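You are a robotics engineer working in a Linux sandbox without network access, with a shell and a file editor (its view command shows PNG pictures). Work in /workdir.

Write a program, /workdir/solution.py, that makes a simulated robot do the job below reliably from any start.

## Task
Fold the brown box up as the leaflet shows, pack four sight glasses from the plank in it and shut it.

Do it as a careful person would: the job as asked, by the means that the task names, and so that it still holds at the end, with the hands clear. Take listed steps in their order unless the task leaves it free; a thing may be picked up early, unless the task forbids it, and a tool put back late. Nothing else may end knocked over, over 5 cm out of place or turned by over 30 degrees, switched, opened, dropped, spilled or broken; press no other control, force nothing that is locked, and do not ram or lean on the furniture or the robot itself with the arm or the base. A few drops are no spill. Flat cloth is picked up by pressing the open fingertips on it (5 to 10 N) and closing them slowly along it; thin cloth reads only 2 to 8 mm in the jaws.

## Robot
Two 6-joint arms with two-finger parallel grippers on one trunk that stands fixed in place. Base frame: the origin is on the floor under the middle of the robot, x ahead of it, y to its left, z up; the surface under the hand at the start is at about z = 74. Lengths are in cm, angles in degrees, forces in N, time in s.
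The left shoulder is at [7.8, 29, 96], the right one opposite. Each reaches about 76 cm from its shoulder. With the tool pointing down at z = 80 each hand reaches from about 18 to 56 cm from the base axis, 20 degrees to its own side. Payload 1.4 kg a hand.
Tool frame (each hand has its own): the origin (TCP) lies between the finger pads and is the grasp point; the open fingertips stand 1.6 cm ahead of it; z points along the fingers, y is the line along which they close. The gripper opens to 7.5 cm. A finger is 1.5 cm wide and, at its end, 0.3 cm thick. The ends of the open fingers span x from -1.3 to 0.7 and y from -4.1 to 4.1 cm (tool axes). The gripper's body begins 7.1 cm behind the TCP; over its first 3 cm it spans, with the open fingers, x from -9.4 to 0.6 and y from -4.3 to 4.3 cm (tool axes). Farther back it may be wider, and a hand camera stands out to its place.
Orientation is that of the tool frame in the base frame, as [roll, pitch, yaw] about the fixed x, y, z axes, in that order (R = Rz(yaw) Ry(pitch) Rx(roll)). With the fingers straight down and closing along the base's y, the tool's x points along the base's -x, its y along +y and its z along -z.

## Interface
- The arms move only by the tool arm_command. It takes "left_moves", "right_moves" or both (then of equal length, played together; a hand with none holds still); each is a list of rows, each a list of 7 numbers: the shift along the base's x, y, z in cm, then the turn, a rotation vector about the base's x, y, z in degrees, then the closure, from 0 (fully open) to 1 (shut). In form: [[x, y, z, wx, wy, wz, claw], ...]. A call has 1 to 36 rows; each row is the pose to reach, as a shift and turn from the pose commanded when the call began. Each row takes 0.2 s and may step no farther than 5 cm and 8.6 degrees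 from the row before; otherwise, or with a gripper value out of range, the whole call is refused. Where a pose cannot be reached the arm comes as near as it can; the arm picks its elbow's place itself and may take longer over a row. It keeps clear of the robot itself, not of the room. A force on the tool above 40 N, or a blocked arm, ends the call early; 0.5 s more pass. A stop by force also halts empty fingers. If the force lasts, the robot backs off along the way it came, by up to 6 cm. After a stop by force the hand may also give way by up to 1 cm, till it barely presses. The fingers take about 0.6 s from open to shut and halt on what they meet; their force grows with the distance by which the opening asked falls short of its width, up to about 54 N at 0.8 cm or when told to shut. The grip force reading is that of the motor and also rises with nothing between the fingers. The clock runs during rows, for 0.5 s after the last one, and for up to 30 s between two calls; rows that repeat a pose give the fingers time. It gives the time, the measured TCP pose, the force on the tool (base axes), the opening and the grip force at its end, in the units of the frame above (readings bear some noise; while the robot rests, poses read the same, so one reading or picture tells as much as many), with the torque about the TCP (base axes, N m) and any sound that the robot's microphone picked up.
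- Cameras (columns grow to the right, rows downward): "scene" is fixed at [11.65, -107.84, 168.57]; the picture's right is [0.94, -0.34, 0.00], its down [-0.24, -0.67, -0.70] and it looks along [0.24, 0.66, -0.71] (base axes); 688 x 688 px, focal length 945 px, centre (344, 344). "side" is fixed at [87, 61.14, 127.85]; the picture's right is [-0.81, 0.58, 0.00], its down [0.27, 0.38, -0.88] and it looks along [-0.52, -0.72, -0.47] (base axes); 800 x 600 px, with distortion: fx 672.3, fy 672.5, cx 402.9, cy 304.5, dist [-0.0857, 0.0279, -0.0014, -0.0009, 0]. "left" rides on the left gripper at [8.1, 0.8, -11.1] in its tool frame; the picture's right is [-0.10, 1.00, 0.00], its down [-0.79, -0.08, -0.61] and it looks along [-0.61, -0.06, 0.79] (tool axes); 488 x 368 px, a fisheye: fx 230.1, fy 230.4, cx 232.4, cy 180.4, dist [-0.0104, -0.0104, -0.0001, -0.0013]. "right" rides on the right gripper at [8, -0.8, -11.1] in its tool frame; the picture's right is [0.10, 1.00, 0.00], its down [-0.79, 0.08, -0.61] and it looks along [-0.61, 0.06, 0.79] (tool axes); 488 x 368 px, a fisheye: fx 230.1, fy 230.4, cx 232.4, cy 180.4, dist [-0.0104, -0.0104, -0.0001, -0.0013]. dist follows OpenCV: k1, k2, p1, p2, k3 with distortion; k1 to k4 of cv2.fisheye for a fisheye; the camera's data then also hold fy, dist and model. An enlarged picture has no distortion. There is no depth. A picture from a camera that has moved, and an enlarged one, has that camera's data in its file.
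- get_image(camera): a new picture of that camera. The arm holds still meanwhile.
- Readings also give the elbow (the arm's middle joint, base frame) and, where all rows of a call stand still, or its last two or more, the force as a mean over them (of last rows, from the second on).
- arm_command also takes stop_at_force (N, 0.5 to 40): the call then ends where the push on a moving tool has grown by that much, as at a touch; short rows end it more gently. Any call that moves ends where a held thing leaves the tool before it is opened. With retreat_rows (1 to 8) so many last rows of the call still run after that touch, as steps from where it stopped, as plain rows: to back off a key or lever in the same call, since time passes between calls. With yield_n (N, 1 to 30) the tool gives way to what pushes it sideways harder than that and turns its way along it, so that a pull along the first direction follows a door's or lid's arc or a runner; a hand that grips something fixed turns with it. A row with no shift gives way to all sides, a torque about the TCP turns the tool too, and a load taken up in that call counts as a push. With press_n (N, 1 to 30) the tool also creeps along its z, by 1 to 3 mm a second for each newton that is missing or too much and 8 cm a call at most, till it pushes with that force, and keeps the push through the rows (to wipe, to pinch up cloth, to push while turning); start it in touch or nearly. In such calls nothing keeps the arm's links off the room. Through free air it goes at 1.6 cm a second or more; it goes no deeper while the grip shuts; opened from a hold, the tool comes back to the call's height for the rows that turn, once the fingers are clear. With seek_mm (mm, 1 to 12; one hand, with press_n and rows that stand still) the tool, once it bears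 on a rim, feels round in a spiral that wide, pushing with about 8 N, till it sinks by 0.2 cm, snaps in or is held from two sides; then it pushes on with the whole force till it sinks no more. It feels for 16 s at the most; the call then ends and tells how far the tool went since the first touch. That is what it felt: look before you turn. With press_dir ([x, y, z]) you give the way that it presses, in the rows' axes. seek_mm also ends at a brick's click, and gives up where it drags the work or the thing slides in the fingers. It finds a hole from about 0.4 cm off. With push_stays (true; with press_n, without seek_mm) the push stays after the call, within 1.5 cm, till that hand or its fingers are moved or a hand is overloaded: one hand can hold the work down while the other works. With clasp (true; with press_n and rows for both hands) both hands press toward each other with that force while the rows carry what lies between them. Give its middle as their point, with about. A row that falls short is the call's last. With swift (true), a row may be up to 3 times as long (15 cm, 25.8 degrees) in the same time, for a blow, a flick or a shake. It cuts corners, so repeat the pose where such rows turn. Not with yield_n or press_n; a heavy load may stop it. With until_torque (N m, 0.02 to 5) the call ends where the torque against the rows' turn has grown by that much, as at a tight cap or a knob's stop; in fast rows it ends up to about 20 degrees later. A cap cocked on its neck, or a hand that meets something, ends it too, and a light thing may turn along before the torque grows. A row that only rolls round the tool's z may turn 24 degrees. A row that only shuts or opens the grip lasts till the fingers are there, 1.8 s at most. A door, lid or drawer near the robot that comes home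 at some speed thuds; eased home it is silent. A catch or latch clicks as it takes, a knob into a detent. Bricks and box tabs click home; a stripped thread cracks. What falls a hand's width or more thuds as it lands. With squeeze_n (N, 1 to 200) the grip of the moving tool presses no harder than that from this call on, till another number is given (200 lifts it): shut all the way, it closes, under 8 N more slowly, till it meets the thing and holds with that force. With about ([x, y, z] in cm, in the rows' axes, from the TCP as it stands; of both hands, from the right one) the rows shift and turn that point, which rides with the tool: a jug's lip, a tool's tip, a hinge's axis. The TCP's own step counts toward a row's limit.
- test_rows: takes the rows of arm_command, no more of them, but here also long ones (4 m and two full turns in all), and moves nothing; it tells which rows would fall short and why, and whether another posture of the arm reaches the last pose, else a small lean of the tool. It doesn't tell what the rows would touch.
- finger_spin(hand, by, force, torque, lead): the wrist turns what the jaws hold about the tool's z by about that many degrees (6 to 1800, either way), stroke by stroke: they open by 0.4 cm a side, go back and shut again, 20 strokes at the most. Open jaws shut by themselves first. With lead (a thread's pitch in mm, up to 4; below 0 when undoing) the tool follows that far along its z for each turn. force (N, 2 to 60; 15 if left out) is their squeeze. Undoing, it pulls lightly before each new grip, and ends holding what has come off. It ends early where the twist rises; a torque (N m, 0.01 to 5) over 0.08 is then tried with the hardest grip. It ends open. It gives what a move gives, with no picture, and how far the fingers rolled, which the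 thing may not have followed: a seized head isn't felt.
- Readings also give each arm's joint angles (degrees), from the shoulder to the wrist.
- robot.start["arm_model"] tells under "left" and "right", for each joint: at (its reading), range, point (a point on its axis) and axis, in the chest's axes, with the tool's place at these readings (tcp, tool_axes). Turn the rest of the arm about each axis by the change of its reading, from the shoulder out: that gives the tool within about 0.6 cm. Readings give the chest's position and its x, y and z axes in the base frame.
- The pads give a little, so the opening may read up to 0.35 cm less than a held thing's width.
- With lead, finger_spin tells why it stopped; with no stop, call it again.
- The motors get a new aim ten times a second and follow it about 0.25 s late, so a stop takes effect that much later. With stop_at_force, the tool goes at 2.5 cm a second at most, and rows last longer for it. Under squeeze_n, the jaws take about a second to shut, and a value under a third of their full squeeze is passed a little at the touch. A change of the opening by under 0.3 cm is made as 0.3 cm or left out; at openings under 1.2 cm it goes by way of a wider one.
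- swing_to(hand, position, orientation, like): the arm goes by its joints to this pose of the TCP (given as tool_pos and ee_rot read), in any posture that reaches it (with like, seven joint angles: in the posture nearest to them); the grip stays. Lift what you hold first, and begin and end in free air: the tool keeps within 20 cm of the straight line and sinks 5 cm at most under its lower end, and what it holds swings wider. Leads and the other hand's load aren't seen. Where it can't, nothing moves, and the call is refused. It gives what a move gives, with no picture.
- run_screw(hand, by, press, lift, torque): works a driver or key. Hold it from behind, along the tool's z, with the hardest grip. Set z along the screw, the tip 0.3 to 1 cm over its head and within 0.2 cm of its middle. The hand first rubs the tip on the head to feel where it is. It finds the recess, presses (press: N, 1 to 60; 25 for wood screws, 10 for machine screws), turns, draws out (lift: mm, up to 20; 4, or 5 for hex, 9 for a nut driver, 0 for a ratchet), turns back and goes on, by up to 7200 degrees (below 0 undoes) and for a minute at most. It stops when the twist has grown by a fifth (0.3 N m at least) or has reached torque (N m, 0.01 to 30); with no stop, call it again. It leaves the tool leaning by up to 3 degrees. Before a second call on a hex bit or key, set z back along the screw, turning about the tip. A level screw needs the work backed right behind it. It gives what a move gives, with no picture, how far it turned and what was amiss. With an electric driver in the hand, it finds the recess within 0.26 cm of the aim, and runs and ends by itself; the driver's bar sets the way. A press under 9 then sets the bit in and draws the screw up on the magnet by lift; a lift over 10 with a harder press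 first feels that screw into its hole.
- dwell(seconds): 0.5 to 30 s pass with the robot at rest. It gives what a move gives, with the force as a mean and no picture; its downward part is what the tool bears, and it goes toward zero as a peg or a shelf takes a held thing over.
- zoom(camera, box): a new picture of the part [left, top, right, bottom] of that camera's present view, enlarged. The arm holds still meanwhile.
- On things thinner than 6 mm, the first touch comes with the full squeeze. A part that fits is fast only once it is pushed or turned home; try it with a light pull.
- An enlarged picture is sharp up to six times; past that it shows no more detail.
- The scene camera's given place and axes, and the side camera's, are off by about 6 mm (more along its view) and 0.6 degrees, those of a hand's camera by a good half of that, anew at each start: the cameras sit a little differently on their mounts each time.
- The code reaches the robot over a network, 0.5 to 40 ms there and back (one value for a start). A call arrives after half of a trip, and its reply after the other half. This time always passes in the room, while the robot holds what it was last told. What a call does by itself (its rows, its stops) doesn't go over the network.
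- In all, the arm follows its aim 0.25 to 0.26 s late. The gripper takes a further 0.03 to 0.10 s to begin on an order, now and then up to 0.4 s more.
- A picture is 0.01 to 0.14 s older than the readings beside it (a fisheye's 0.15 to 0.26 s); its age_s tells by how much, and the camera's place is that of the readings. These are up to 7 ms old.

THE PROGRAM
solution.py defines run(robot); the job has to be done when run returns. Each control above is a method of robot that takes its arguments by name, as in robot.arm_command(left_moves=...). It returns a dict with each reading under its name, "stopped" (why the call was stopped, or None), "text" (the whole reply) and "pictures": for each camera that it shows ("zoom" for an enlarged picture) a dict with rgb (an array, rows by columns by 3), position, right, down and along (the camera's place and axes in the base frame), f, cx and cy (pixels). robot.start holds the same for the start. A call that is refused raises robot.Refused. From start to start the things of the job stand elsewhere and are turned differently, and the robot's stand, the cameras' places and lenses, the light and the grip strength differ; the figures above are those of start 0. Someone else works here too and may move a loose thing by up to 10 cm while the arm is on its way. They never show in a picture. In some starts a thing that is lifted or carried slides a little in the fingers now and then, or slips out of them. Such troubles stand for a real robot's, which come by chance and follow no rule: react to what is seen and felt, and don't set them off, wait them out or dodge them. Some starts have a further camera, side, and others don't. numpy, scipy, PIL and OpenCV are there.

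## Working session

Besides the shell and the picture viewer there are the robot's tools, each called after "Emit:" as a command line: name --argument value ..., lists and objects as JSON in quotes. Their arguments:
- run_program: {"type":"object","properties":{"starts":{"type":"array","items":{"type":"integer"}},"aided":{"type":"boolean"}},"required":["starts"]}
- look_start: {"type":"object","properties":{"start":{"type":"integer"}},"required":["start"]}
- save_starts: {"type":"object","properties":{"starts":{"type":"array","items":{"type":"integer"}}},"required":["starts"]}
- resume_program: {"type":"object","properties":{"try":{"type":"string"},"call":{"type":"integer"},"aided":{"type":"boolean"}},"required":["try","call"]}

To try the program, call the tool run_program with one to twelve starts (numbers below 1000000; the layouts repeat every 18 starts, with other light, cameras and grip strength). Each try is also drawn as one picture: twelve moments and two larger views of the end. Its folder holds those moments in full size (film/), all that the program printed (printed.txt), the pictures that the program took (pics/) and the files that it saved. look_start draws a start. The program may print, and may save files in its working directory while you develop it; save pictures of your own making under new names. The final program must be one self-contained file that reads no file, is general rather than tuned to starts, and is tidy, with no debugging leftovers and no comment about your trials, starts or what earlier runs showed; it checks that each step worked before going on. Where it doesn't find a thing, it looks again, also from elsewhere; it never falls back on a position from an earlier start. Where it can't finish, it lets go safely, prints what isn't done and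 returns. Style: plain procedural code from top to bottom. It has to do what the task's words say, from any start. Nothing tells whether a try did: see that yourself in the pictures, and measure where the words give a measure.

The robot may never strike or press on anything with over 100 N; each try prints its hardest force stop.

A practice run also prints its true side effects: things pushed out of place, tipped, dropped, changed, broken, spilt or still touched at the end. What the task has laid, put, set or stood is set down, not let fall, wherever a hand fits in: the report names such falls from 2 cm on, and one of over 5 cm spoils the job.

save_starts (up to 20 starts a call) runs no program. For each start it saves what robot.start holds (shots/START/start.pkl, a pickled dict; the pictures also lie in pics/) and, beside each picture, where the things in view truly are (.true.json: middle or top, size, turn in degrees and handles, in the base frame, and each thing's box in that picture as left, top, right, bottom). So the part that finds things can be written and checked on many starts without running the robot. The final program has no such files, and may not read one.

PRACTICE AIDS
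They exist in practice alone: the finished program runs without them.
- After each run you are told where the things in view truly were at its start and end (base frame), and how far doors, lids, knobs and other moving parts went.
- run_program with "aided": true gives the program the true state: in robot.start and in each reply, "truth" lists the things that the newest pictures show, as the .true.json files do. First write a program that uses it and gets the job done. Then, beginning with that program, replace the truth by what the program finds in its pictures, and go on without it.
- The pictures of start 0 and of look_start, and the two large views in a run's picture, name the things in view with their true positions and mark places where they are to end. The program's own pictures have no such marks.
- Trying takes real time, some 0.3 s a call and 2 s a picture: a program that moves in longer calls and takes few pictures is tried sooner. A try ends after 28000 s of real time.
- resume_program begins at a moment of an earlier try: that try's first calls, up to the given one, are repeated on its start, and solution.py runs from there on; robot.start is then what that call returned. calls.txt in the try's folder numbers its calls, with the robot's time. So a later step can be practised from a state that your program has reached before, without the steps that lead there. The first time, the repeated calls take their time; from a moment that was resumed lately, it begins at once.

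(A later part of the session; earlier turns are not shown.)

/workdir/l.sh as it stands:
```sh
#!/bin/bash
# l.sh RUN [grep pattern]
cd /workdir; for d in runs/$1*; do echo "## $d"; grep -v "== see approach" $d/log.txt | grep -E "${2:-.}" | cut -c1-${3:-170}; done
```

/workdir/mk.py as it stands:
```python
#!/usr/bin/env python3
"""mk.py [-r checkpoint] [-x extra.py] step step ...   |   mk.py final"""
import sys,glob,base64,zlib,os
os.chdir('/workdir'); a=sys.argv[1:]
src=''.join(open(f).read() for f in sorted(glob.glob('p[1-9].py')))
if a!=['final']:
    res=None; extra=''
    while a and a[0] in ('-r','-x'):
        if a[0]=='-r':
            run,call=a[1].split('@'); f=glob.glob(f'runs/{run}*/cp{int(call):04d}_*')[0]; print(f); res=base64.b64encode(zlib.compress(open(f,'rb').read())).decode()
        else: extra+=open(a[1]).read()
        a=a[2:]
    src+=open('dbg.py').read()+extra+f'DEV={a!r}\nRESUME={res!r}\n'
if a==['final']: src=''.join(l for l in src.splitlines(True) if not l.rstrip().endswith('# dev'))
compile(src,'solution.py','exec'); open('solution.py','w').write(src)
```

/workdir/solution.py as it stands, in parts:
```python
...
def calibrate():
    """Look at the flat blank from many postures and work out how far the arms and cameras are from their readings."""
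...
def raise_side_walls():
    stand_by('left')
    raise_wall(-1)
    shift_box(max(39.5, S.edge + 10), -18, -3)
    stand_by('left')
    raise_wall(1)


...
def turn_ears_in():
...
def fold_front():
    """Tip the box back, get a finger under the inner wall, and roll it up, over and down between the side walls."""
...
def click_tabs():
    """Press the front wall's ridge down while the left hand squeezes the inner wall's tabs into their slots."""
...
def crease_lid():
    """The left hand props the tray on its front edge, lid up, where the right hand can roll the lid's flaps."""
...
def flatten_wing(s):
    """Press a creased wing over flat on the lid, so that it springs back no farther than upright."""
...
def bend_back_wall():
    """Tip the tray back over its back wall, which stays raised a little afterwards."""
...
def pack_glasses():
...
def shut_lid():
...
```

```bash
cd /workdir; cat p6.py
```

```text
# -------------------------------------------------------------------------------------------------------- packing

PLACES = np.array([(3.3, -3.4), (-3.3, -3.4), (3.3, 3.1), (-3.3, 3.1)])
GRASP_HEIGHT = .55  # of the fingertips over what a glass stands on
CARRY_HEIGHT = 5.3  # of a glass's foot over the table
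CIRCLE = rot(UP, np.arange(0, 360, 10))[:, :, 0]
FINGER_EDGES = np.vstack([np.linspace((x, y, 0), (far, y, -7), 18)
                          for y in (-3.3, 3.3) for x, far in ((.6, .6), (0, -3.5), (-.8, -7.8))])


def in_box_frame(points):
    B, origin = box_frame(S.box)
    return (np.reshape(points, (-1, 3)) - origin) @ B


def survey_glasses():
    """Where the glasses stand that are in the box, and where the others do."""
    watch('left', point(0, 6, 2), (110, 125, 140, 95), (65, 55), (36, 42))
    views = see(dict(back=5), cameras=(*HANDS, 'scene'))
    inside = [g for g in find_glasses(views, CARD) if np.abs(in_box_frame(g)[0, :2]).max() < 7]
    outside = [g for g in find_glasses(views, PLANK_HEIGHT) if np.abs(in_box_frame(g)[0, :2]).max() > 9.5]
    print('glasses', in_box_frame(inside)[:, :2].round(1).tolist(), np.round(outside, 1).tolist())  # dev
    return inside, outside


def at_glass(foot, R, height=0, **more):
    """A waypoint at which the hand holds a glass that stands at this foot, or above that."""
    return dict(p=foot + (GRASP_HEIGHT + height) * UP, R=R, **more)


def way_of_carrying(foot, goal, others):
    """The hand, and its turns at a glass and at its place in the box, that leave most room with the glass level."""
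    rim = in_room(S.box, RIM, RIM_PANEL)
    rings = [g + GLASS_HEIGHT / 2 * UP + GLASS_RADIUS * CIRCLE for g in others]
    things = cKDTree(np.vstack([rim[rim[:, 2] > TABLE + 1], *rings]))
    offsets = np.arange(-90, 91, 10)

    def best_turn(hand, lean, p):
        R = rot(UP, outward(hand, p) + offsets) @ tool(180, (0, lean))
        q = np.array([motors_for(hand, p + (GRASP_HEIGHT + height) * UP, R) for height in (0, 7)])
        body = (things.query(balls(hand, q[0], 6))[0] - BALL_RADIUS)[:, 16:].min(1)
        fingers = things.query(p + GRASP_HEIGHT * UP + FINGER_EDGES @ np.swapaxes(R, 1, 2))[0].min(1)
        room = np.min([reach_room(hand, q).min(0), 2 * body, 4 * fingers - 1], 0).clip(max=3) - np.abs(offsets) / 200
        return room.max(), R[np.argmax(room)]

    ways = []
    for hand, lean in product(HANDS, range(12, 56, 5)):
        rooms, turns = zip(*(best_turn(hand, lean, p) for p in (foot, goal)))
        ways.append((min(rooms) - lean / 100 + (hand == 'left'), hand, *turns, lean))
    best = max(ways, key=lambda way: way[0]); print([f'{best[1][0]}{best[4]}:{best[0]:.1f}'], end=' ')  # dev
    return max(ways, key=lambda way: way[0])[1:4]


def glass_near(hand, foot):
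    """The foot of the glass that the hand's camera sees nearest to a place, if there is one close by."""
    view, = look(hand)
    around = CIRCLE * (GLASS_RADIUS + .6)
    for floor in (PLANK_HEIGHT, CARD, 0):
        found = [g - GLASS_HEIGHT / 2 * UP for g in find_glasses([view], floor) if norm(g - foot) < 4]
        for g in found:
            packed = np.abs(in_box_frame(g)[0, :2]).max() < 8
            on_table = sample(view['table'], to_pixels(view, view['camera'], g + around)).mean() > .35
            if floor == (CARD if packed else 0 if on_table else PLANK_HEIGHT):
                return g
    return None


def holds_glass(hand):
    return 4.4 < opening(hand) < 5.8 and grip(hand) > 8


def carry_glass(foot, place, others):
    """Take one glass to a place in the box; gives up quietly if the glass is gone or gets lost."""
    hand, R, R_in_box = way_of_carrying(foot, point(*place, CARD), others)
    if hand == 'right':
        park('left')
    for _ in range(3):
        hover(hand, at_glass(foot, R, 7, w=OPEN))
        expected, foot = foot, glass_near(hand, foot)
        if foot is None or norm(foot - expected) < 1.5:
            break
    if foot is not None:
        glass_truth(foot)  # dev
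        move(hand, at_glass(foot, R, 2.5), STILL, step=2)
        trim(hand, 2)
        move(hand, at_glass(foot, R), STILL, step=1)
        trim(hand, 1)
        move(hand, dict(w=0., n=7), squeeze_n=25)
        show('glass', hand)  # dev
        goal = point(*place, CARD)
        if holds_glass(hand):
            move(hand, at_glass(foot, R, TABLE + CARRY_HEIGHT - foot[2]), STILL, step=2)
            trim(hand, 1)
        if holds_glass(hand):
            move(hand, at_glass(goal, R_in_box, CARRY_HEIGHT - CARD), STILL, step=2.5, turn=6)
            trim(hand, 2)
        if holds_glass(hand):
            move(hand, at_glass(goal, R_in_box, 1), step=1.2)
            move(hand, at_glass(goal, R_in_box), STILL, step=.4)
            show('set', hand)  # dev
        let_go(hand, max(6.2, opening(hand)))
    if hand == 'right':
        stand_by(hand)


def pack_glasses():
    for _ in range(12):
        inside, outside = survey_glasses()
        packed = in_box_frame(inside)[:, :2]
        if len(packed) >= 4:
            return
        free = [place for place in PLACES if (norm(packed - place) > 2 * GLASS_RADIUS + .3).all()]
        if free and outside:
            glass, *others = sorted(outside, key=lambda g: norm(g - BASE['left']))
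            carry_glass(glass - GLASS_HEIGHT / 2 * UP, free[0], others + inside)
    raise Trouble('the four glasses are not all in the box')


# ------------------------------------------------------------------------------------------------ shutting the lid

def on_lid(angle, distance, T):
    """A waypoint on the outer face of the lid, at this angle to the upright back wall."""
    return spot(0, -8.68 + distance * sind(angle) - .25 * cosd(angle),
                4.5 + distance * cosd(angle) + .25 * sind(angle), T)


def lid_angle():
    """The lid's angle to the upright back wall, as the right fingertips on it tell."""
    _, v, z = in_box_frame(here('right'))[0] - [0, -8.68, 4.5]
    return np.degrees(np.arctan2(v, z) + .25 / np.hypot(v, z))


def swing_lid(angle, distance):
    move('right', on_lid(angle, distance, tool(165, (75, 45 - angle / 4))), step=.7)
    trim('right', 1)
    peek(f'L{angle} {lid_angle():.0f}'), show('', 'right')  # dev
    return norm(force('right')) < 14


def raise_lid():
    """The left hand keeps the box from sliding while the right one gets under the lid and stands the back wall up."""
    stop = tool(180, (270, 50))
    stand_by('right')
    approach('left', lambda: spot(0, 12, 8, stop, w=0.), spread=dict(back=5))
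    move('left', spot(0, 11, 3.6), STILL)
    trim('left')
    move('left', spot(0, 9, 3.6), step=1)
    trim('left')
    hover('right', spot(0, -35, 10, tool(150, (60, 55)), w=0.))
    move('right', spot(0, -33, 2.2), STILL)
    trim('right')
    move('right', spot(0, -27.5, 2.2), spot(0, -27, 6), spot(0, -23, 10), spot(0, -15, 9), step=1.5)
    move('right', spot(0, -11, 7.5, tool(165, (75, 45))), spot(0, -9, 7.5), step=1)
    trim('right', 1)
    peek('up'), show('', 'right')  # dev
    for angle, distance in ((20, 4), (40, 5.5), (55, 7.5), (68, 9.5), (75, 10)):
        if not swing_lid(angle, distance):
            raise Trouble('the lid jams')


def tuck_in():
    """The left fingers push the tuck's edge in over the front wall, and the lid is brought down behind them."""
    guide = choose('left', lambda T: [spot(0, v, 5.3, T, w=0.) for v in (11.5, 7)],
                   [tool(180, (0, side), (270, lean)) for lean in (20, 28, 36) for side in (0, 15, 30)])
    move('left', spot(0, 12, 4), spot(0, 11.8, 5.4, guide), STILL)
    trim('left')
    move('left', spot(0, 9.3, 5.4), spot(0, 8.3, 5.4, F=(0, 3, 1)), step=.5)
    peek('half'), show('', 'left'), show('', 'right')  # dev
    move('left', spot(0, 6.9, 5.3), step=.4)
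    trim('left', 1)
    peek('guided'), show('', 'left'), show('', 'right')  # dev
    swing_lid(79, 10.2), show('', 'left')
    move_hands({'left': [spot(0, 7.4, 5.2, n=3)], 'right': [dict(on_lid(82, 10.3, tool(165, (75, 25))), n=3)]})
    trim('right', 1)
    peek(f'entered {lid_angle():.0f}'), show('', 'left'), show('', 'right')  # dev
    move('left', spot(0, 11, 6, F=ZERO), spot(0, 13, 8), step=1)
    peek('off')  # dev
    move('right', on_lid(90, 11.6, tool(165, (75, 25))), step=.4)
    press('right', 12, 2)
    peek('pressed'), show('', 'right')  # dev
    wait(10)
    lift('right', 14)


def shut_lid():
    raise_lid()
    tuck_in()
    S.box.update({name: 90. for name in PANELS if name != 'base'})
    for hand in HANDS:
        stand_by(hand)
    see()
```

```bash
cd /workdir
cat > all.sh <<'E'
#!/bin/bash
# all.sh [-r RUN@CALL] [first step name]
cd /workdir; pre=(); while [[ $1 == -* ]]; do pre+=("$1" "$2"); shift 2; done
steps=("calibrate()" "raise_side_walls()" "turn_ears_in()" "fold_front()" "click_tabs()" "crease_lid()" "flatten_wing(-1)" "flatten_wing(1)" "bend_back_wall()" "pack_glasses()" "shut_lid()")
out=(); on=0; [ -z "$1" ] && on=1
for s in "${steps[@]}"; do [[ $s == $1* ]] && on=1; [ $on = 1 ] && out+=("$s"); [ -n "$2" ] && [[ $s == $2* ]] && break; done
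./mk.py "${pre[@]}" "${out[@]}"
E
chmod +x all.sh; ./all.sh; tail -2 solution.py | cut -c1-300
```

```text
DEV=['calibrate()', 'raise_side_walls()', 'turn_ears_in()', 'fold_front()', 'click_tabs()', 'crease_lid()', 'flatten_wing(-1)', 'flatten_wing(1)', 'bend_back_wall()', 'pack_glasses()', 'shut_lid()']
RESUME=None
```

Emit:
run_program --starts '[0,1,2,3]' --aided true

```text
start 0: the program ran to its end; ended at 521 s after 491 calls; force stops 1, the hardest at 40 N; side effects: none; picture: runs/090_start0/film.png
truly, at the start (base frame, cm): brown box middle [38.5, -18.0, 74.1], turned 163.0 degrees; sight glass middle [34.0, 21.6, 75.8], turned 170.0 degrees; brown box inside top [38.5, -18.2, 74.3], turned 163.0 degrees; sight glass middle [34.0, 13.6, 75.8], turned 130.0 degrees; sight glass middle [33.9, 29.6, 75.8], turned -150.0 degrees; sight glass middle [34.0, 5.6, 75.8], turned 90.0 degrees; brown box right side middle [28.7, -14.9, 74.1], turned to 0.0 degrees (shut 90.0, open 0.0); brown box right front ear middle [32.0, -4.4, 74.1], turned to -0.0 degrees (shut 90.0, open 0.0); plank middle [34.0, 17.6, 74.4], turned 0.0 degrees; brown box front wall middle [41.8, -7.7, 74.1], turned to -0.0 degrees (shut 90.0, open 0.0); brown box wall top middle [42.5, -5.3, 74.1], turned to -0.0 degrees (shut 90.0, open 0.0); brown box inner wall middle [43.3, -3.0, 74.1], turned to 0.0 degrees (shut 90.0, open 0.0); brown box right back ear middle [25.5, -25.2, 74.1], turned to 0.0 degrees (shut 90.0, open 0.0); brown box back wall middle [35.3, -28.3, 74.1], turned to -0.0 degrees (shut 90.0, open 0.0); brown box left side middle [48.4, -21.1, 74.1], turned to 0.0 degrees (shut 90.0, open 0.0); brown box left front ear middle [51.7, -10.6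, 74.1], turned to -0.0 degrees (shut 90.0, open 0.0)
truly, at the end (base frame, cm): brown box middle [25.2, -20.5, 74.1], turned -177.0 degrees; sight glass middle [34.0, 21.6, 75.8], turned 170.0 degrees; brown box inside top [25.2, -20.7, 74.3], turned -177.0 degrees; sight glass middle [34.0, 13.6, 75.8], turned 130.0 degrees; sight glass middle [33.9, 29.6, 75.8], turned -150.0 degrees; sight glass middle [34.0, 5.6, 75.8], turned 90.0 degrees; brown box right side middle [16.6, -21.0, 76.3], turned to 78.2 degrees (shut 90.0, open 0.0); brown box right back ear middle [17.3, -31.7, 76.3], turned to 4.6 degrees (shut 90.0, open 0.0); brown box back wall middle [25.7, -31.4, 74.2], turned to 0.2 degrees (shut 90.0, open 0.0); brown box left side middle [33.9, -20.1, 76.2], turned to 73.3 degrees (shut 90.0, open 0.0); brown box right front ear middle [16.0, -10.0, 76.2], turned to -0.8 degrees (shut 90.0, open 0.0); brown box front wall middle [24.6, -9.7, 74.2], turned to 0.4 degrees (shut 90.0, open 0.0); brown box left back ear middle [34.2, -30.9, 76.3], turned to 5.4 degrees (shut 90.0, open 0.0); brown box wall top middle [24.5, -7.2, 74.2], turned to -0.1 degrees (shut 90.0, open 0.0); brown box left front ear middle [33.4, -9.1, 76.2], turned to 0.2 degrees (shut 90.0, open 0.0); brown box inner wall middle [24.4, -4.8, 74.2], turned to -0.1 degrees (shut 90.0, open 0.0)
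truly, parts that move: brown box right side turns from 90 (shut) to 0 (open) degrees: 0 at the start, 0 to 136 on the way, 78.2 at the end; brown box right front ear turns from 90 (shut) to 0 (open) degrees: -0 at the start, -3.4 to -0 on the way, -0.8 at the end; brown box front wall turns from 90 (shut) to 0 (open) degrees: -0 at the start, -0 to 0.8 on the way, 0.4 at the end; brown box wall top turns from 90 (shut) to 0 (open) degrees: -0 at the start, -0.1 to -0 on the way, -0.1 at the end; brown box inner wall turns from 90 (shut) to 0 (open) degrees: 0 at the start, -0.1 to 0 on the way, -0.1 at the end; brown box right back ear turns from 90 (shut) to 0 (open) degrees: 0 at the start, -2.9 to 37.8 on the way, 4.6 at the end; brown box back wall turns from 90 (shut) to 0 (open) degrees: -0 at the start, -3.3 to 6.3 on the way, 0.2 at the end; brown box left side turns from 90 (shut) to 0 (open) degrees: 0 at the start, 0 to 128.5 on the way, 73.3 at the end
TROUBLE an arm could not get where it was sent

start 1: the program ran to its end; ended at 1005 s after 780 calls; force stops 1, the hardest at 40 N; side effects: sg box front is still touched; sg box lid is still touched; picture: runs/090_start1/film.png
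truly, at the start (base frame, cm): brown box middle [41.3, -15.8, 74.1], turned -160.0 degrees; sight glass middle [47.3, 10.3, 75.8], turned 78.0 degrees; brown box inside top [41.4, -16.0, 74.3], turned -160.0 degrees; sight glass middle [31.3, 10.9, 75.8], turned -2.0 degrees; sight glass middle [55.3, 10.1, 75.8], turned 118.0 degrees; sight glass middle [39.3, 10.6, 75.8], turned 38.0 degrees; brown box right front ear middle [27.9, -9.0, 74.1], turned to -0.0 degrees (shut 90.0, open 0.0); brown box right side middle [31.6, -19.4, 74.1], turned to 0.0 degrees (shut 90.0, open 0.0); brown box front wall middle [37.6, -5.7, 74.1], turned to -0.0 degrees (shut 90.0, open 0.0); brown box wall top middle [36.8, -3.3, 74.1], turned to -0.0 degrees (shut 90.0, open 0.0); brown box inner wall middle [35.9, -1.0, 74.1], turned to 0.0 degrees (shut 90.0, open 0.0); brown box right back ear middle [35.3, -29.5, 74.1], turned to 0.0 degrees (shut 90.0, open 0.0); brown box left front ear middle [47.2, -2.0, 74.1], turned to -0.0 degrees (shut 90.0, open 0.0); brown box back wall middle [45.0, -26.0, 74.1], turned to -0.0 degrees (shut 90.0, open 0.0); brown box left side middle [51.0, -12.3, 74.1], turned to 0.0 degrees (shut 90.0, open 0.0); plank middle [43.3, 10.5, 74.4], turned -92.0 degrees
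truly, at the end (base frame, cm): brown box middle [38.6, -10.4, 74.1], turned 169.0 degrees; sight glass middle [41.7, -14.1, 75.3], turned -6.0 degrees; brown box inside top [38.6, -10.5, 74.3], turned 169.0 degrees; sight glass middle [35.0, -13.4, 75.3], turned 20.0 degrees; sight glass middle [42.9, -7.9, 75.3], turned 35.0 degrees; sight glass middle [36.3, -6.7, 75.3], turned 77.0 degrees; brown box wall top middle [40.1, -2.3, 78.5], turned to 84.4 degrees (shut 90.0, open 0.0); brown box lid middle [38.1, -13.0, 84.1], turned to 45.3 degrees (shut 90.0, open 0.0); brown box front wall middle [40.2, -1.9, 76.3], turned to 90.6 degrees (shut 90.0, open 0.0); brown box inner wall middle [40.0, -2.6, 76.4], turned to 94.6 degrees (shut 90.0, open 0.0); brown box right front ear middle [34.7, -1.2, 76.4], turned to 90.9 degrees (shut 90.0, open 0.0); brown box right lid wing middle [30.9, -10.3, 83.1], turned to 95.9 degrees (shut 90.0, open 0.0); brown box back wall middle [37.0, -18.8, 76.3], turned to 91.3 degrees (shut 90.0, open 0.0); brown box left lid wing middle [46.7, -13.4, 83.2], turned to 59.0 degrees (shut 90.0, open 0.0); brown box right back ear middle [31.4, -16.9, 76.3], turned to 104.1 degrees (shut 90.0, open 0.0); brown box left back ear middle [42.9, -19.0, 76.3], turned to 104.7 degrees (shut 90.0, open 0.0)
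truly, parts that move: brown box right front ear turns from 90 (shut) to 0 (open) degrees: -0 at the start, -12.8 to 158.2 on the way, 90.9 at the end; brown box right side turns from 90 (shut) to 0 (open) degrees: 0 at the start, 0 to 140.5 on the way, 88.9 at the end; brown box front wall turns from 90 (shut) to 0 (open) degrees: -0 at the start, -0 to 91.5 on the way, 90.6 at the end; brown box wall top turns from 90 (shut) to 0 (open) degrees: -0 at the start, -0.1 to 98.1 on the way, 84.4 at the end; brown box inner wall turns from 90 (shut) to 0 (open) degrees: 0 at the start, 0 to 111.6 on the way, 94.6 at the end; brown box right back ear turns from 90 (shut) to 0 (open) degrees: 0 at the start, -13.7 to 157.6 on the way, 104.1 at the end; brown box left front ear turns from 90 (shut) to 0 (open) degrees: -0 at the start, -24.5 to 164.8 on the way, 89.5 at the end; brown box back wall turns from 90 (shut) to 0 (open) degrees: -0 at the start, -1.3 to 91.3 on the way, 91.3 at the end
TROUBLE the lid jams

start 2: the program ran to its end; ended at 1125 s after 866 calls; force stops 1, the hardest at 40 N; side effects: none; picture: runs/090_start2/film.png
truly, at the start (base frame, cm): brown box middle [44.3, -15.9, 74.1], turned -171.0 degrees; sight glass middle [32.2, 11.9, 75.8], turned -4.0 degrees; brown box inside top [44.3, -16.1, 74.3], turned -171.0 degrees; sight glass middle [48.2, 10.9, 75.8], turned 76.0 degrees; sight glass middle [40.2, 11.4, 75.8], turned 36.0 degrees; sight glass middle [56.2, 10.3, 75.8], turned 116.0 degrees; brown box right side middle [34.1, -17.6, 74.1], turned to 0.0 degrees (shut 90.0, open 0.0); brown box right front ear middle [32.3, -6.7, 74.1], turned to -0.0 degrees (shut 90.0, open 0.0); brown box right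 back ear middle [35.8, -28.2, 74.1], turned to 0.0 degrees (shut 90.0, open 0.0); brown box front wall middle [42.5, -5.2, 74.1], turned to -0.0 degrees (shut 90.0, open 0.0); brown box back wall middle [46.0, -26.6, 74.1], turned to -0.0 degrees (shut 90.0, open 0.0); brown box wall top middle [42.1, -2.8, 74.1], turned to -0.0 degrees (shut 90.0, open 0.0); brown box inner wall middle [41.7, -0.4, 74.1], turned to 0.0 degrees (shut 90.0, open 0.0); brown box left side middle [54.5, -14.3, 74.1], turned to 0.0 degrees (shut 90.0, open 0.0); brown box right lid wing middle [38.5, -38.6, 74.1], turned to 0.0 degrees (shut 90.0, open 0.0); brown box left front ear middle [52.7, -3.4, 74.1], turned to -0.0 degrees (shut 90.0, open 0.0)
truly, at the end (base frame, cm): brown box middle [37.5, -11.8, 74.1], turned 170.0 degrees; brown box back wall middle [36.1, -20.4, 76.3], turned to 88.3 degrees (shut 90.0, open 0.0); plank middle [44.2, 11.1, 74.4], turned -94.0 degrees; brown box lid middle [37.4, -12.5, 78.1], turned to 94.0 degrees (shut 90.0, open 0.0); brown box wall top middle [38.9, -3.6, 78.5], turned to 84.5 degrees (shut 90.0, open 0.0); brown box front wall middle [39.0, -3.3, 76.3], turned to 89.4 degrees (shut 90.0, open 0.0); brown box inner wall middle [38.9, -3.9, 76.4], turned to 96.0 degrees (shut 90.0, open 0.0); brown box right lid wing middle [30.1, -11.0, 76.5], turned to 95.9 degrees (shut 90.0, open 0.0); brown box right side middle [29.5, -10.5, 76.3], turned to 89.5 degrees (shut 90.0, open 0.0); brown box left side middle [45.6, -13.2, 76.3], turned to 89.5 degrees (shut 90.0, open 0.0); brown box left front ear middle [44.3, -4.5, 76.3], turned to 89.5 degrees (shut 90.0, open 0.0); duster middle [64.8, 21.9, 76.0], its own corners [[53.0,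 22.4, 74.1], [65.1, 27.8, 74.1], [76.0, 13.9, 76.5], [72.8, 23.3, 75.8]], 21% lying open; white plug middle [54.6, -51.5, 74.6], turned -90.0 degrees; white plug middle [54.6, -54.5, 74.6], turned -90.0 degrees; red plug middle [54.8, -57.5, 74.6], turned -90.0 degrees; red plug middle [54.8, -60.5, 74.6], turned -90.0 degrees
truly, parts that move: brown box right side turns from 90 (shut) to 0 (open) degrees: 0 at the start, 0 to 138.3 on the way, 89.5 at the end; brown box right front ear turns from 90 (shut) to 0 (open) degrees: -0 at the start, -8.3 to 158 on the way, 89.5 at the end; brown box right back ear turns from 90 (shut) to 0 (open) degrees: 0 at the start, -8.2 to 165.8 on the way, 90.9 at the end; brown box front wall turns from 90 (shut) to 0 (open) degrees: -0 at the start, -0.1 to 91.1 on the way, 89.4 at the end; brown box back wall turns from 90 (shut) to 0 (open) degrees: -0 at the start, -2.7 to 90.6 on the way, 88.3 at the end; brown box wall top turns from 90 (shut) to 0 (open) degrees: -0 at the start, -0.1 to 98.4 on the way, 84.5 at the end; brown box inner wall turns from 90 (shut) to 0 (open) degrees: 0 at the start, -0.1 to 110.9 on the way, 96 at the end; brown box left side turns from 90 (shut) to 0 (open) degrees: 0 at the start, 0 to 137 on the way, 89.5 at the end

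start 3: the program ran to its end; ended at 148 s after 115 calls; force stops 0; side effects: none; picture: runs/090_start3/film.png
truly, at the start (base frame, cm): brown box middle [39.5, -18.9, 74.1], turned 171.0 degrees; sight glass middle [50.7, 9.3, 75.8], turned 118.0 degrees; brown box inside top [39.5, -19.0, 74.3], turned 171.0 degrees; sight glass middle [34.7, 9.8, 75.8], turned 38.0 degrees; sight glass middle [26.7, 10.0, 75.8], turned -2.0 degrees; sight glass middle [42.7, 9.6, 75.8], turned 78.0 degrees; plank middle [38.7, 9.7, 74.4], turned -92.0 degrees; brown box right front ear middle [31.2, -6.3, 74.1], turned to -0.0 degrees (shut 90.0, open 0.0); brown box right side middle [29.4, -17.2, 74.1], turned to 0.0 degrees (shut 90.0, open 0.0); brown box front wall middle [41.3, -8.2, 74.1], turned to -0.0 degrees (shut 90.0, open 0.0); brown box wall top middle [41.7, -5.7, 74.1], turned to -0.0 degrees (shut 90.0, open 0.0); brown box inner wall middle [42.1, -3.3, 74.1], turned to 0.0 degrees (shut 90.0, open 0.0); duster middle [59.8, 21.9, 76.0], its own corners [[48.0, 22.4, 74.1], [60.1, 27.8, 74.1], [71.0, 13.9, 76.5], [67.8, 23.3, 75.8]], 21% lying open; brown box right back ear middle [27.6, -27.8, 74.1], turned to 0.0 degrees (shut 90.0, open 0.0); brown box back wall middle [37.8, -29.5, 74.1], turned to -0.0 degrees (shut 90.0, open 0.0); brown box left front ear middle [51.5, -9.7, 74.1], turned to -0.0 degrees (shut 90.0, open 0.0)
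truly, at the end (base frame, cm): brown box middle [41.9, -18.6, 74.2], turned 170.0 degrees; sight glass middle [50.7, 9.3, 75.8], turned 118.0 degrees; brown box inside top [41.9, -18.7, 74.3], turned 170.0 degrees; sight glass middle [34.7, 9.8, 75.8], turned 38.0 degrees; sight glass middle [26.7, 10.0, 75.8], turned -2.0 degrees; sight glass middle [42.7, 9.6, 75.8], turned 78.0 degrees; brown box back wall middle [40.1, -29.2, 74.1], turned to 0.0 degrees (shut 90.0, open 0.0); brown box right side middle [31.8, -16.8, 74.4], turned to 5.6 degrees (shut 90.0, open 0.0); brown box left side middle [52.1, -20.3, 74.2], turned to 0.0 degrees (shut 90.0, open 0.0); brown box front wall middle [43.8, -7.9, 74.2], turned to -0.1 degrees (shut 90.0, open 0.0); brown box right back ear middle [30.0, -27.4, 74.6], turned to 6.1 degrees (shut 90.0, open 0.0); brown box left back ear middle [50.2, -30.9, 74.2], turned to 0.9 degrees (shut 90.0, open 0.0); brown box wall top middle [44.2, -5.4, 74.2], turned to -0.0 degrees (shut 90.0, open 0.0); brown box right front ear middle [33.7, -5.9, 74.4], turned to -0.0 degrees (shut 90.0, open 0.0); brown box left front ear middle [54.0, -9.4, 74.2], turned to 0.0 degrees (shut 90.0, open 0.0); brown box inner wall middle [44.6, -3.0, 74.2], turned to 0.0 degrees (shut 90.0, open 0.0)
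truly, parts that move: brown box right front ear turns from 90 (shut) to 0 (open) degrees: -0 at the start, -0 to -0 on the way, -0 at the end; brown box right side turns from 90 (shut) to 0 (open) degrees: 0 at the start, 0 to 23.9 on the way, 5.6 at the end; brown box front wall turns from 90 (shut) to 0 (open) degrees: -0 at the start, -0.1 to -0 on the way, -0.1 at the end; brown box wall top turns from 90 (shut) to 0 (open) degrees: -0 at the start, -0 to -0 on the way, -0 at the end; brown box inner wall turns from 90 (shut) to 0 (open) degrees: 0 at the start, 0 to 0 on the way, 0 at the end; brown box right back ear turns from 90 (shut) to 0 (open) degrees: 0 at the start, 0 to 24.4 on the way, 6.1 at the end; brown box back wall turns from 90 (shut) to 0 (open) degrees: -0 at the start, -0 to 4 on the way, 0 at the end; brown box left front ear turns from 90 (shut) to 0 (open) degrees: -0 at the start, -0 to -0 on the way, 0 at the end
TROUBLE the box is not to be seen as it should be
```

```bash
cd /workdir; ./l.sh 090_start0 . 150 | tail -42; ./l.sh 090_start3 . 200
```

```text
## runs/090_start0
-- calibrate() done #42 t74 cpu 8
== see drag_blank:1059 #64 t103 box 41.4 -18.7 -20 (e 0.03 0.82 0.3)
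prise level -1.0 w 7.17 g 21.4 7.06/26 5.61/17 3.39/27
== see raise_wall:1169 #99 t136 box 41.7 -18.6 -20 (e -0.25 0.99 0.3) N 5(6) Nbe 6(0)
== see drag_blank:1059 #124 t159 box 38.0 -19.5 -18 (e -0.08 0.94 0.5)
prise level -1.0 w 6.73 g 14.7 6.6/19 6.16/21 5.41/18
== see raise_wall:1169 #163 t196 box 37.9 -19.4 -18 (e -0.17 0.88 0.2) N 19(16) Nbe 14(0)
bend 15 gap 2.4 w 5.94 5.72/19 5.28/22 4.64/21 == held #191 t222 box 37.9 -19.4 -18 (e 0.01 0.87 0.1) N 74
== see raise_wall:1169 #195 t225 box 37.9 -19.4 -18 (e 0.01 1.01 0.4) N 35(33) Nbe 14(0)
bend 33 gap 3.0 w 3.37 2.62/16 2.27/30 1.28/22 1.28/25 == held #233 t269 box 39.3 -19.5 -18 (e -1.34 1.05 0.4) N 136 Nfe -3 Nbe -3
== see raise_wall:1169 #237 t272 box 39.3 -19.5 -18 (e -0.80 1.21 -0.0) N 80(95) Nbe 4(0)
  pinch r -8.44 -1.91 1.31 |e -0.0 0.1 -0.1 |r -0 -0 1 |F -1 -1 1 | 0.22 53.8
== see shift_box:1071 #264 t296 box 38.4 -19.9 -8 (e -0.19 1.06 -0.2)
prise level -2.8 w 6.75 g 13.8 6.67/22 6.34/20 3.7/15
== see raise_wall:1169 #299 t331 box 38.1 -19.9 -8 (e -0.00 0.71 -0.1) F 9(12) Fbe 6(0)
bend 14 gap 2.4 w 6.6 6.42/18 5.06/11 2.66/16 == held #321 t352 box 35.8 -20.0 -7 (e 2.28 0.77 -1.3) F 18
== see raise_wall:1169 #325 t355 box 35.9 -20.0 -7 (e -0.07 0.93 0.7) F 18(71) N 78(84) Fbe 6(0)
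bend 18 gap 2.5 w 5.92 5.1/15 3.96/19 3.87/21 == held #349 t376 box 33.0 -20.1 -5 (e 2.91 0.87 -1.5) F 51
== see raise_wall:1169 #353 t378 box 33.0 -20.1 -5 (e 0.06 0.94 0.7) F 20(18) N 78(84) Fbe 6(0)
bend 18 gap 2.5 w 6.27 5.94/21 4.42/14 3.81/21 == held #379 t402 box 31.0 -20.1 -3 (e 1.96 0.74 -1.3) F 52
== see raise_wall:1169 #383 t405 box 31.0 -20.1 -3 (e 0.16 0.88 0.0) F 24(24) N 78(84) Fbe 6(0)
bend 22 gap 2.6 w 6.31 6.05/19 4.29/10 3.85/13 3.72/19 3.19/27 2.88/27 2.86/26 2.86/24 == held #416 t444 box 28.5 -20.1 0 (e 2.56 0.85 -3.0) F 59
== see raise_wall:1169 #422 t448 box 28.3 -20.1 0 (e 0.07 0.76 -0.3) F 30(30) N 78(84) Fbe 6(0)
   STOP 445 stopped in row 1 (right hand): the force on the tool passed  raise_side_walls:1178 raise_wall:1164 bend_wall:1137
== see raise_wall:1169 #449 t474 box 26.7 -20.3 1 (e 0.17 0.78 0.0) F 34(36) N 78(84) Fbe 6(0)
bend 36 gap 3.1 w 6.62 5.54/25 3.43/19 2.0/8 1.43/17 == held #477 t507 box 25.2 -20.5 3 (e 1.62 0.96 -1.9) F 126 Nfe -1 Fbe 1
== see raise_wall:1169 #483 t511 box 25.2 -20.5 3 (e 0.19 0.83 -0.1) F 73(76) N 78(84) Fbe 5(0)
-- raise_side_walls() done #488 t516 cpu 15
   SHORT right hand out of reach, approached as far as the arm can row 7 (row 7: the arm would meet the robot's body; short by 0.4 cm and 0.0 degrees)
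TROUBLE an arm could not get where it was sent ['turn_ears_in:1205', 'shift_box:1067', 'pinch_side:998', 'pinch:982', 'approach:971', 'hover:751', 'go
== end #491 t521 box 25.2 -20.5 3 (e 0.16 0.85 0.2)
## runs/090_start3
-- calibrate() done #42 t72 cpu 8
== see drag_blank:1059 #67 t103 box 41.2 -18.7 -10 (e 0.07 0.88 -0.3)
prise level -1.0 w 7.44 g 15.2 7.34/21 7.0/20 4.1/20
== see raise_wall:1169 #107 t140 box 41.9 -18.6 -10 (e -0.23 0.77 0.2) N 6(38) Nbe 6(0)
TROUBLE the box is not to be seen as it should be ['raise_side_walls:1175', 'raise_wall:1157', 'drag_blank:1050', 'approach:972', 'see:1660', 'see:674']
== end #115 t147 box 41.9 -18.6 -10 (e -0.23 0.77 0.2)
```

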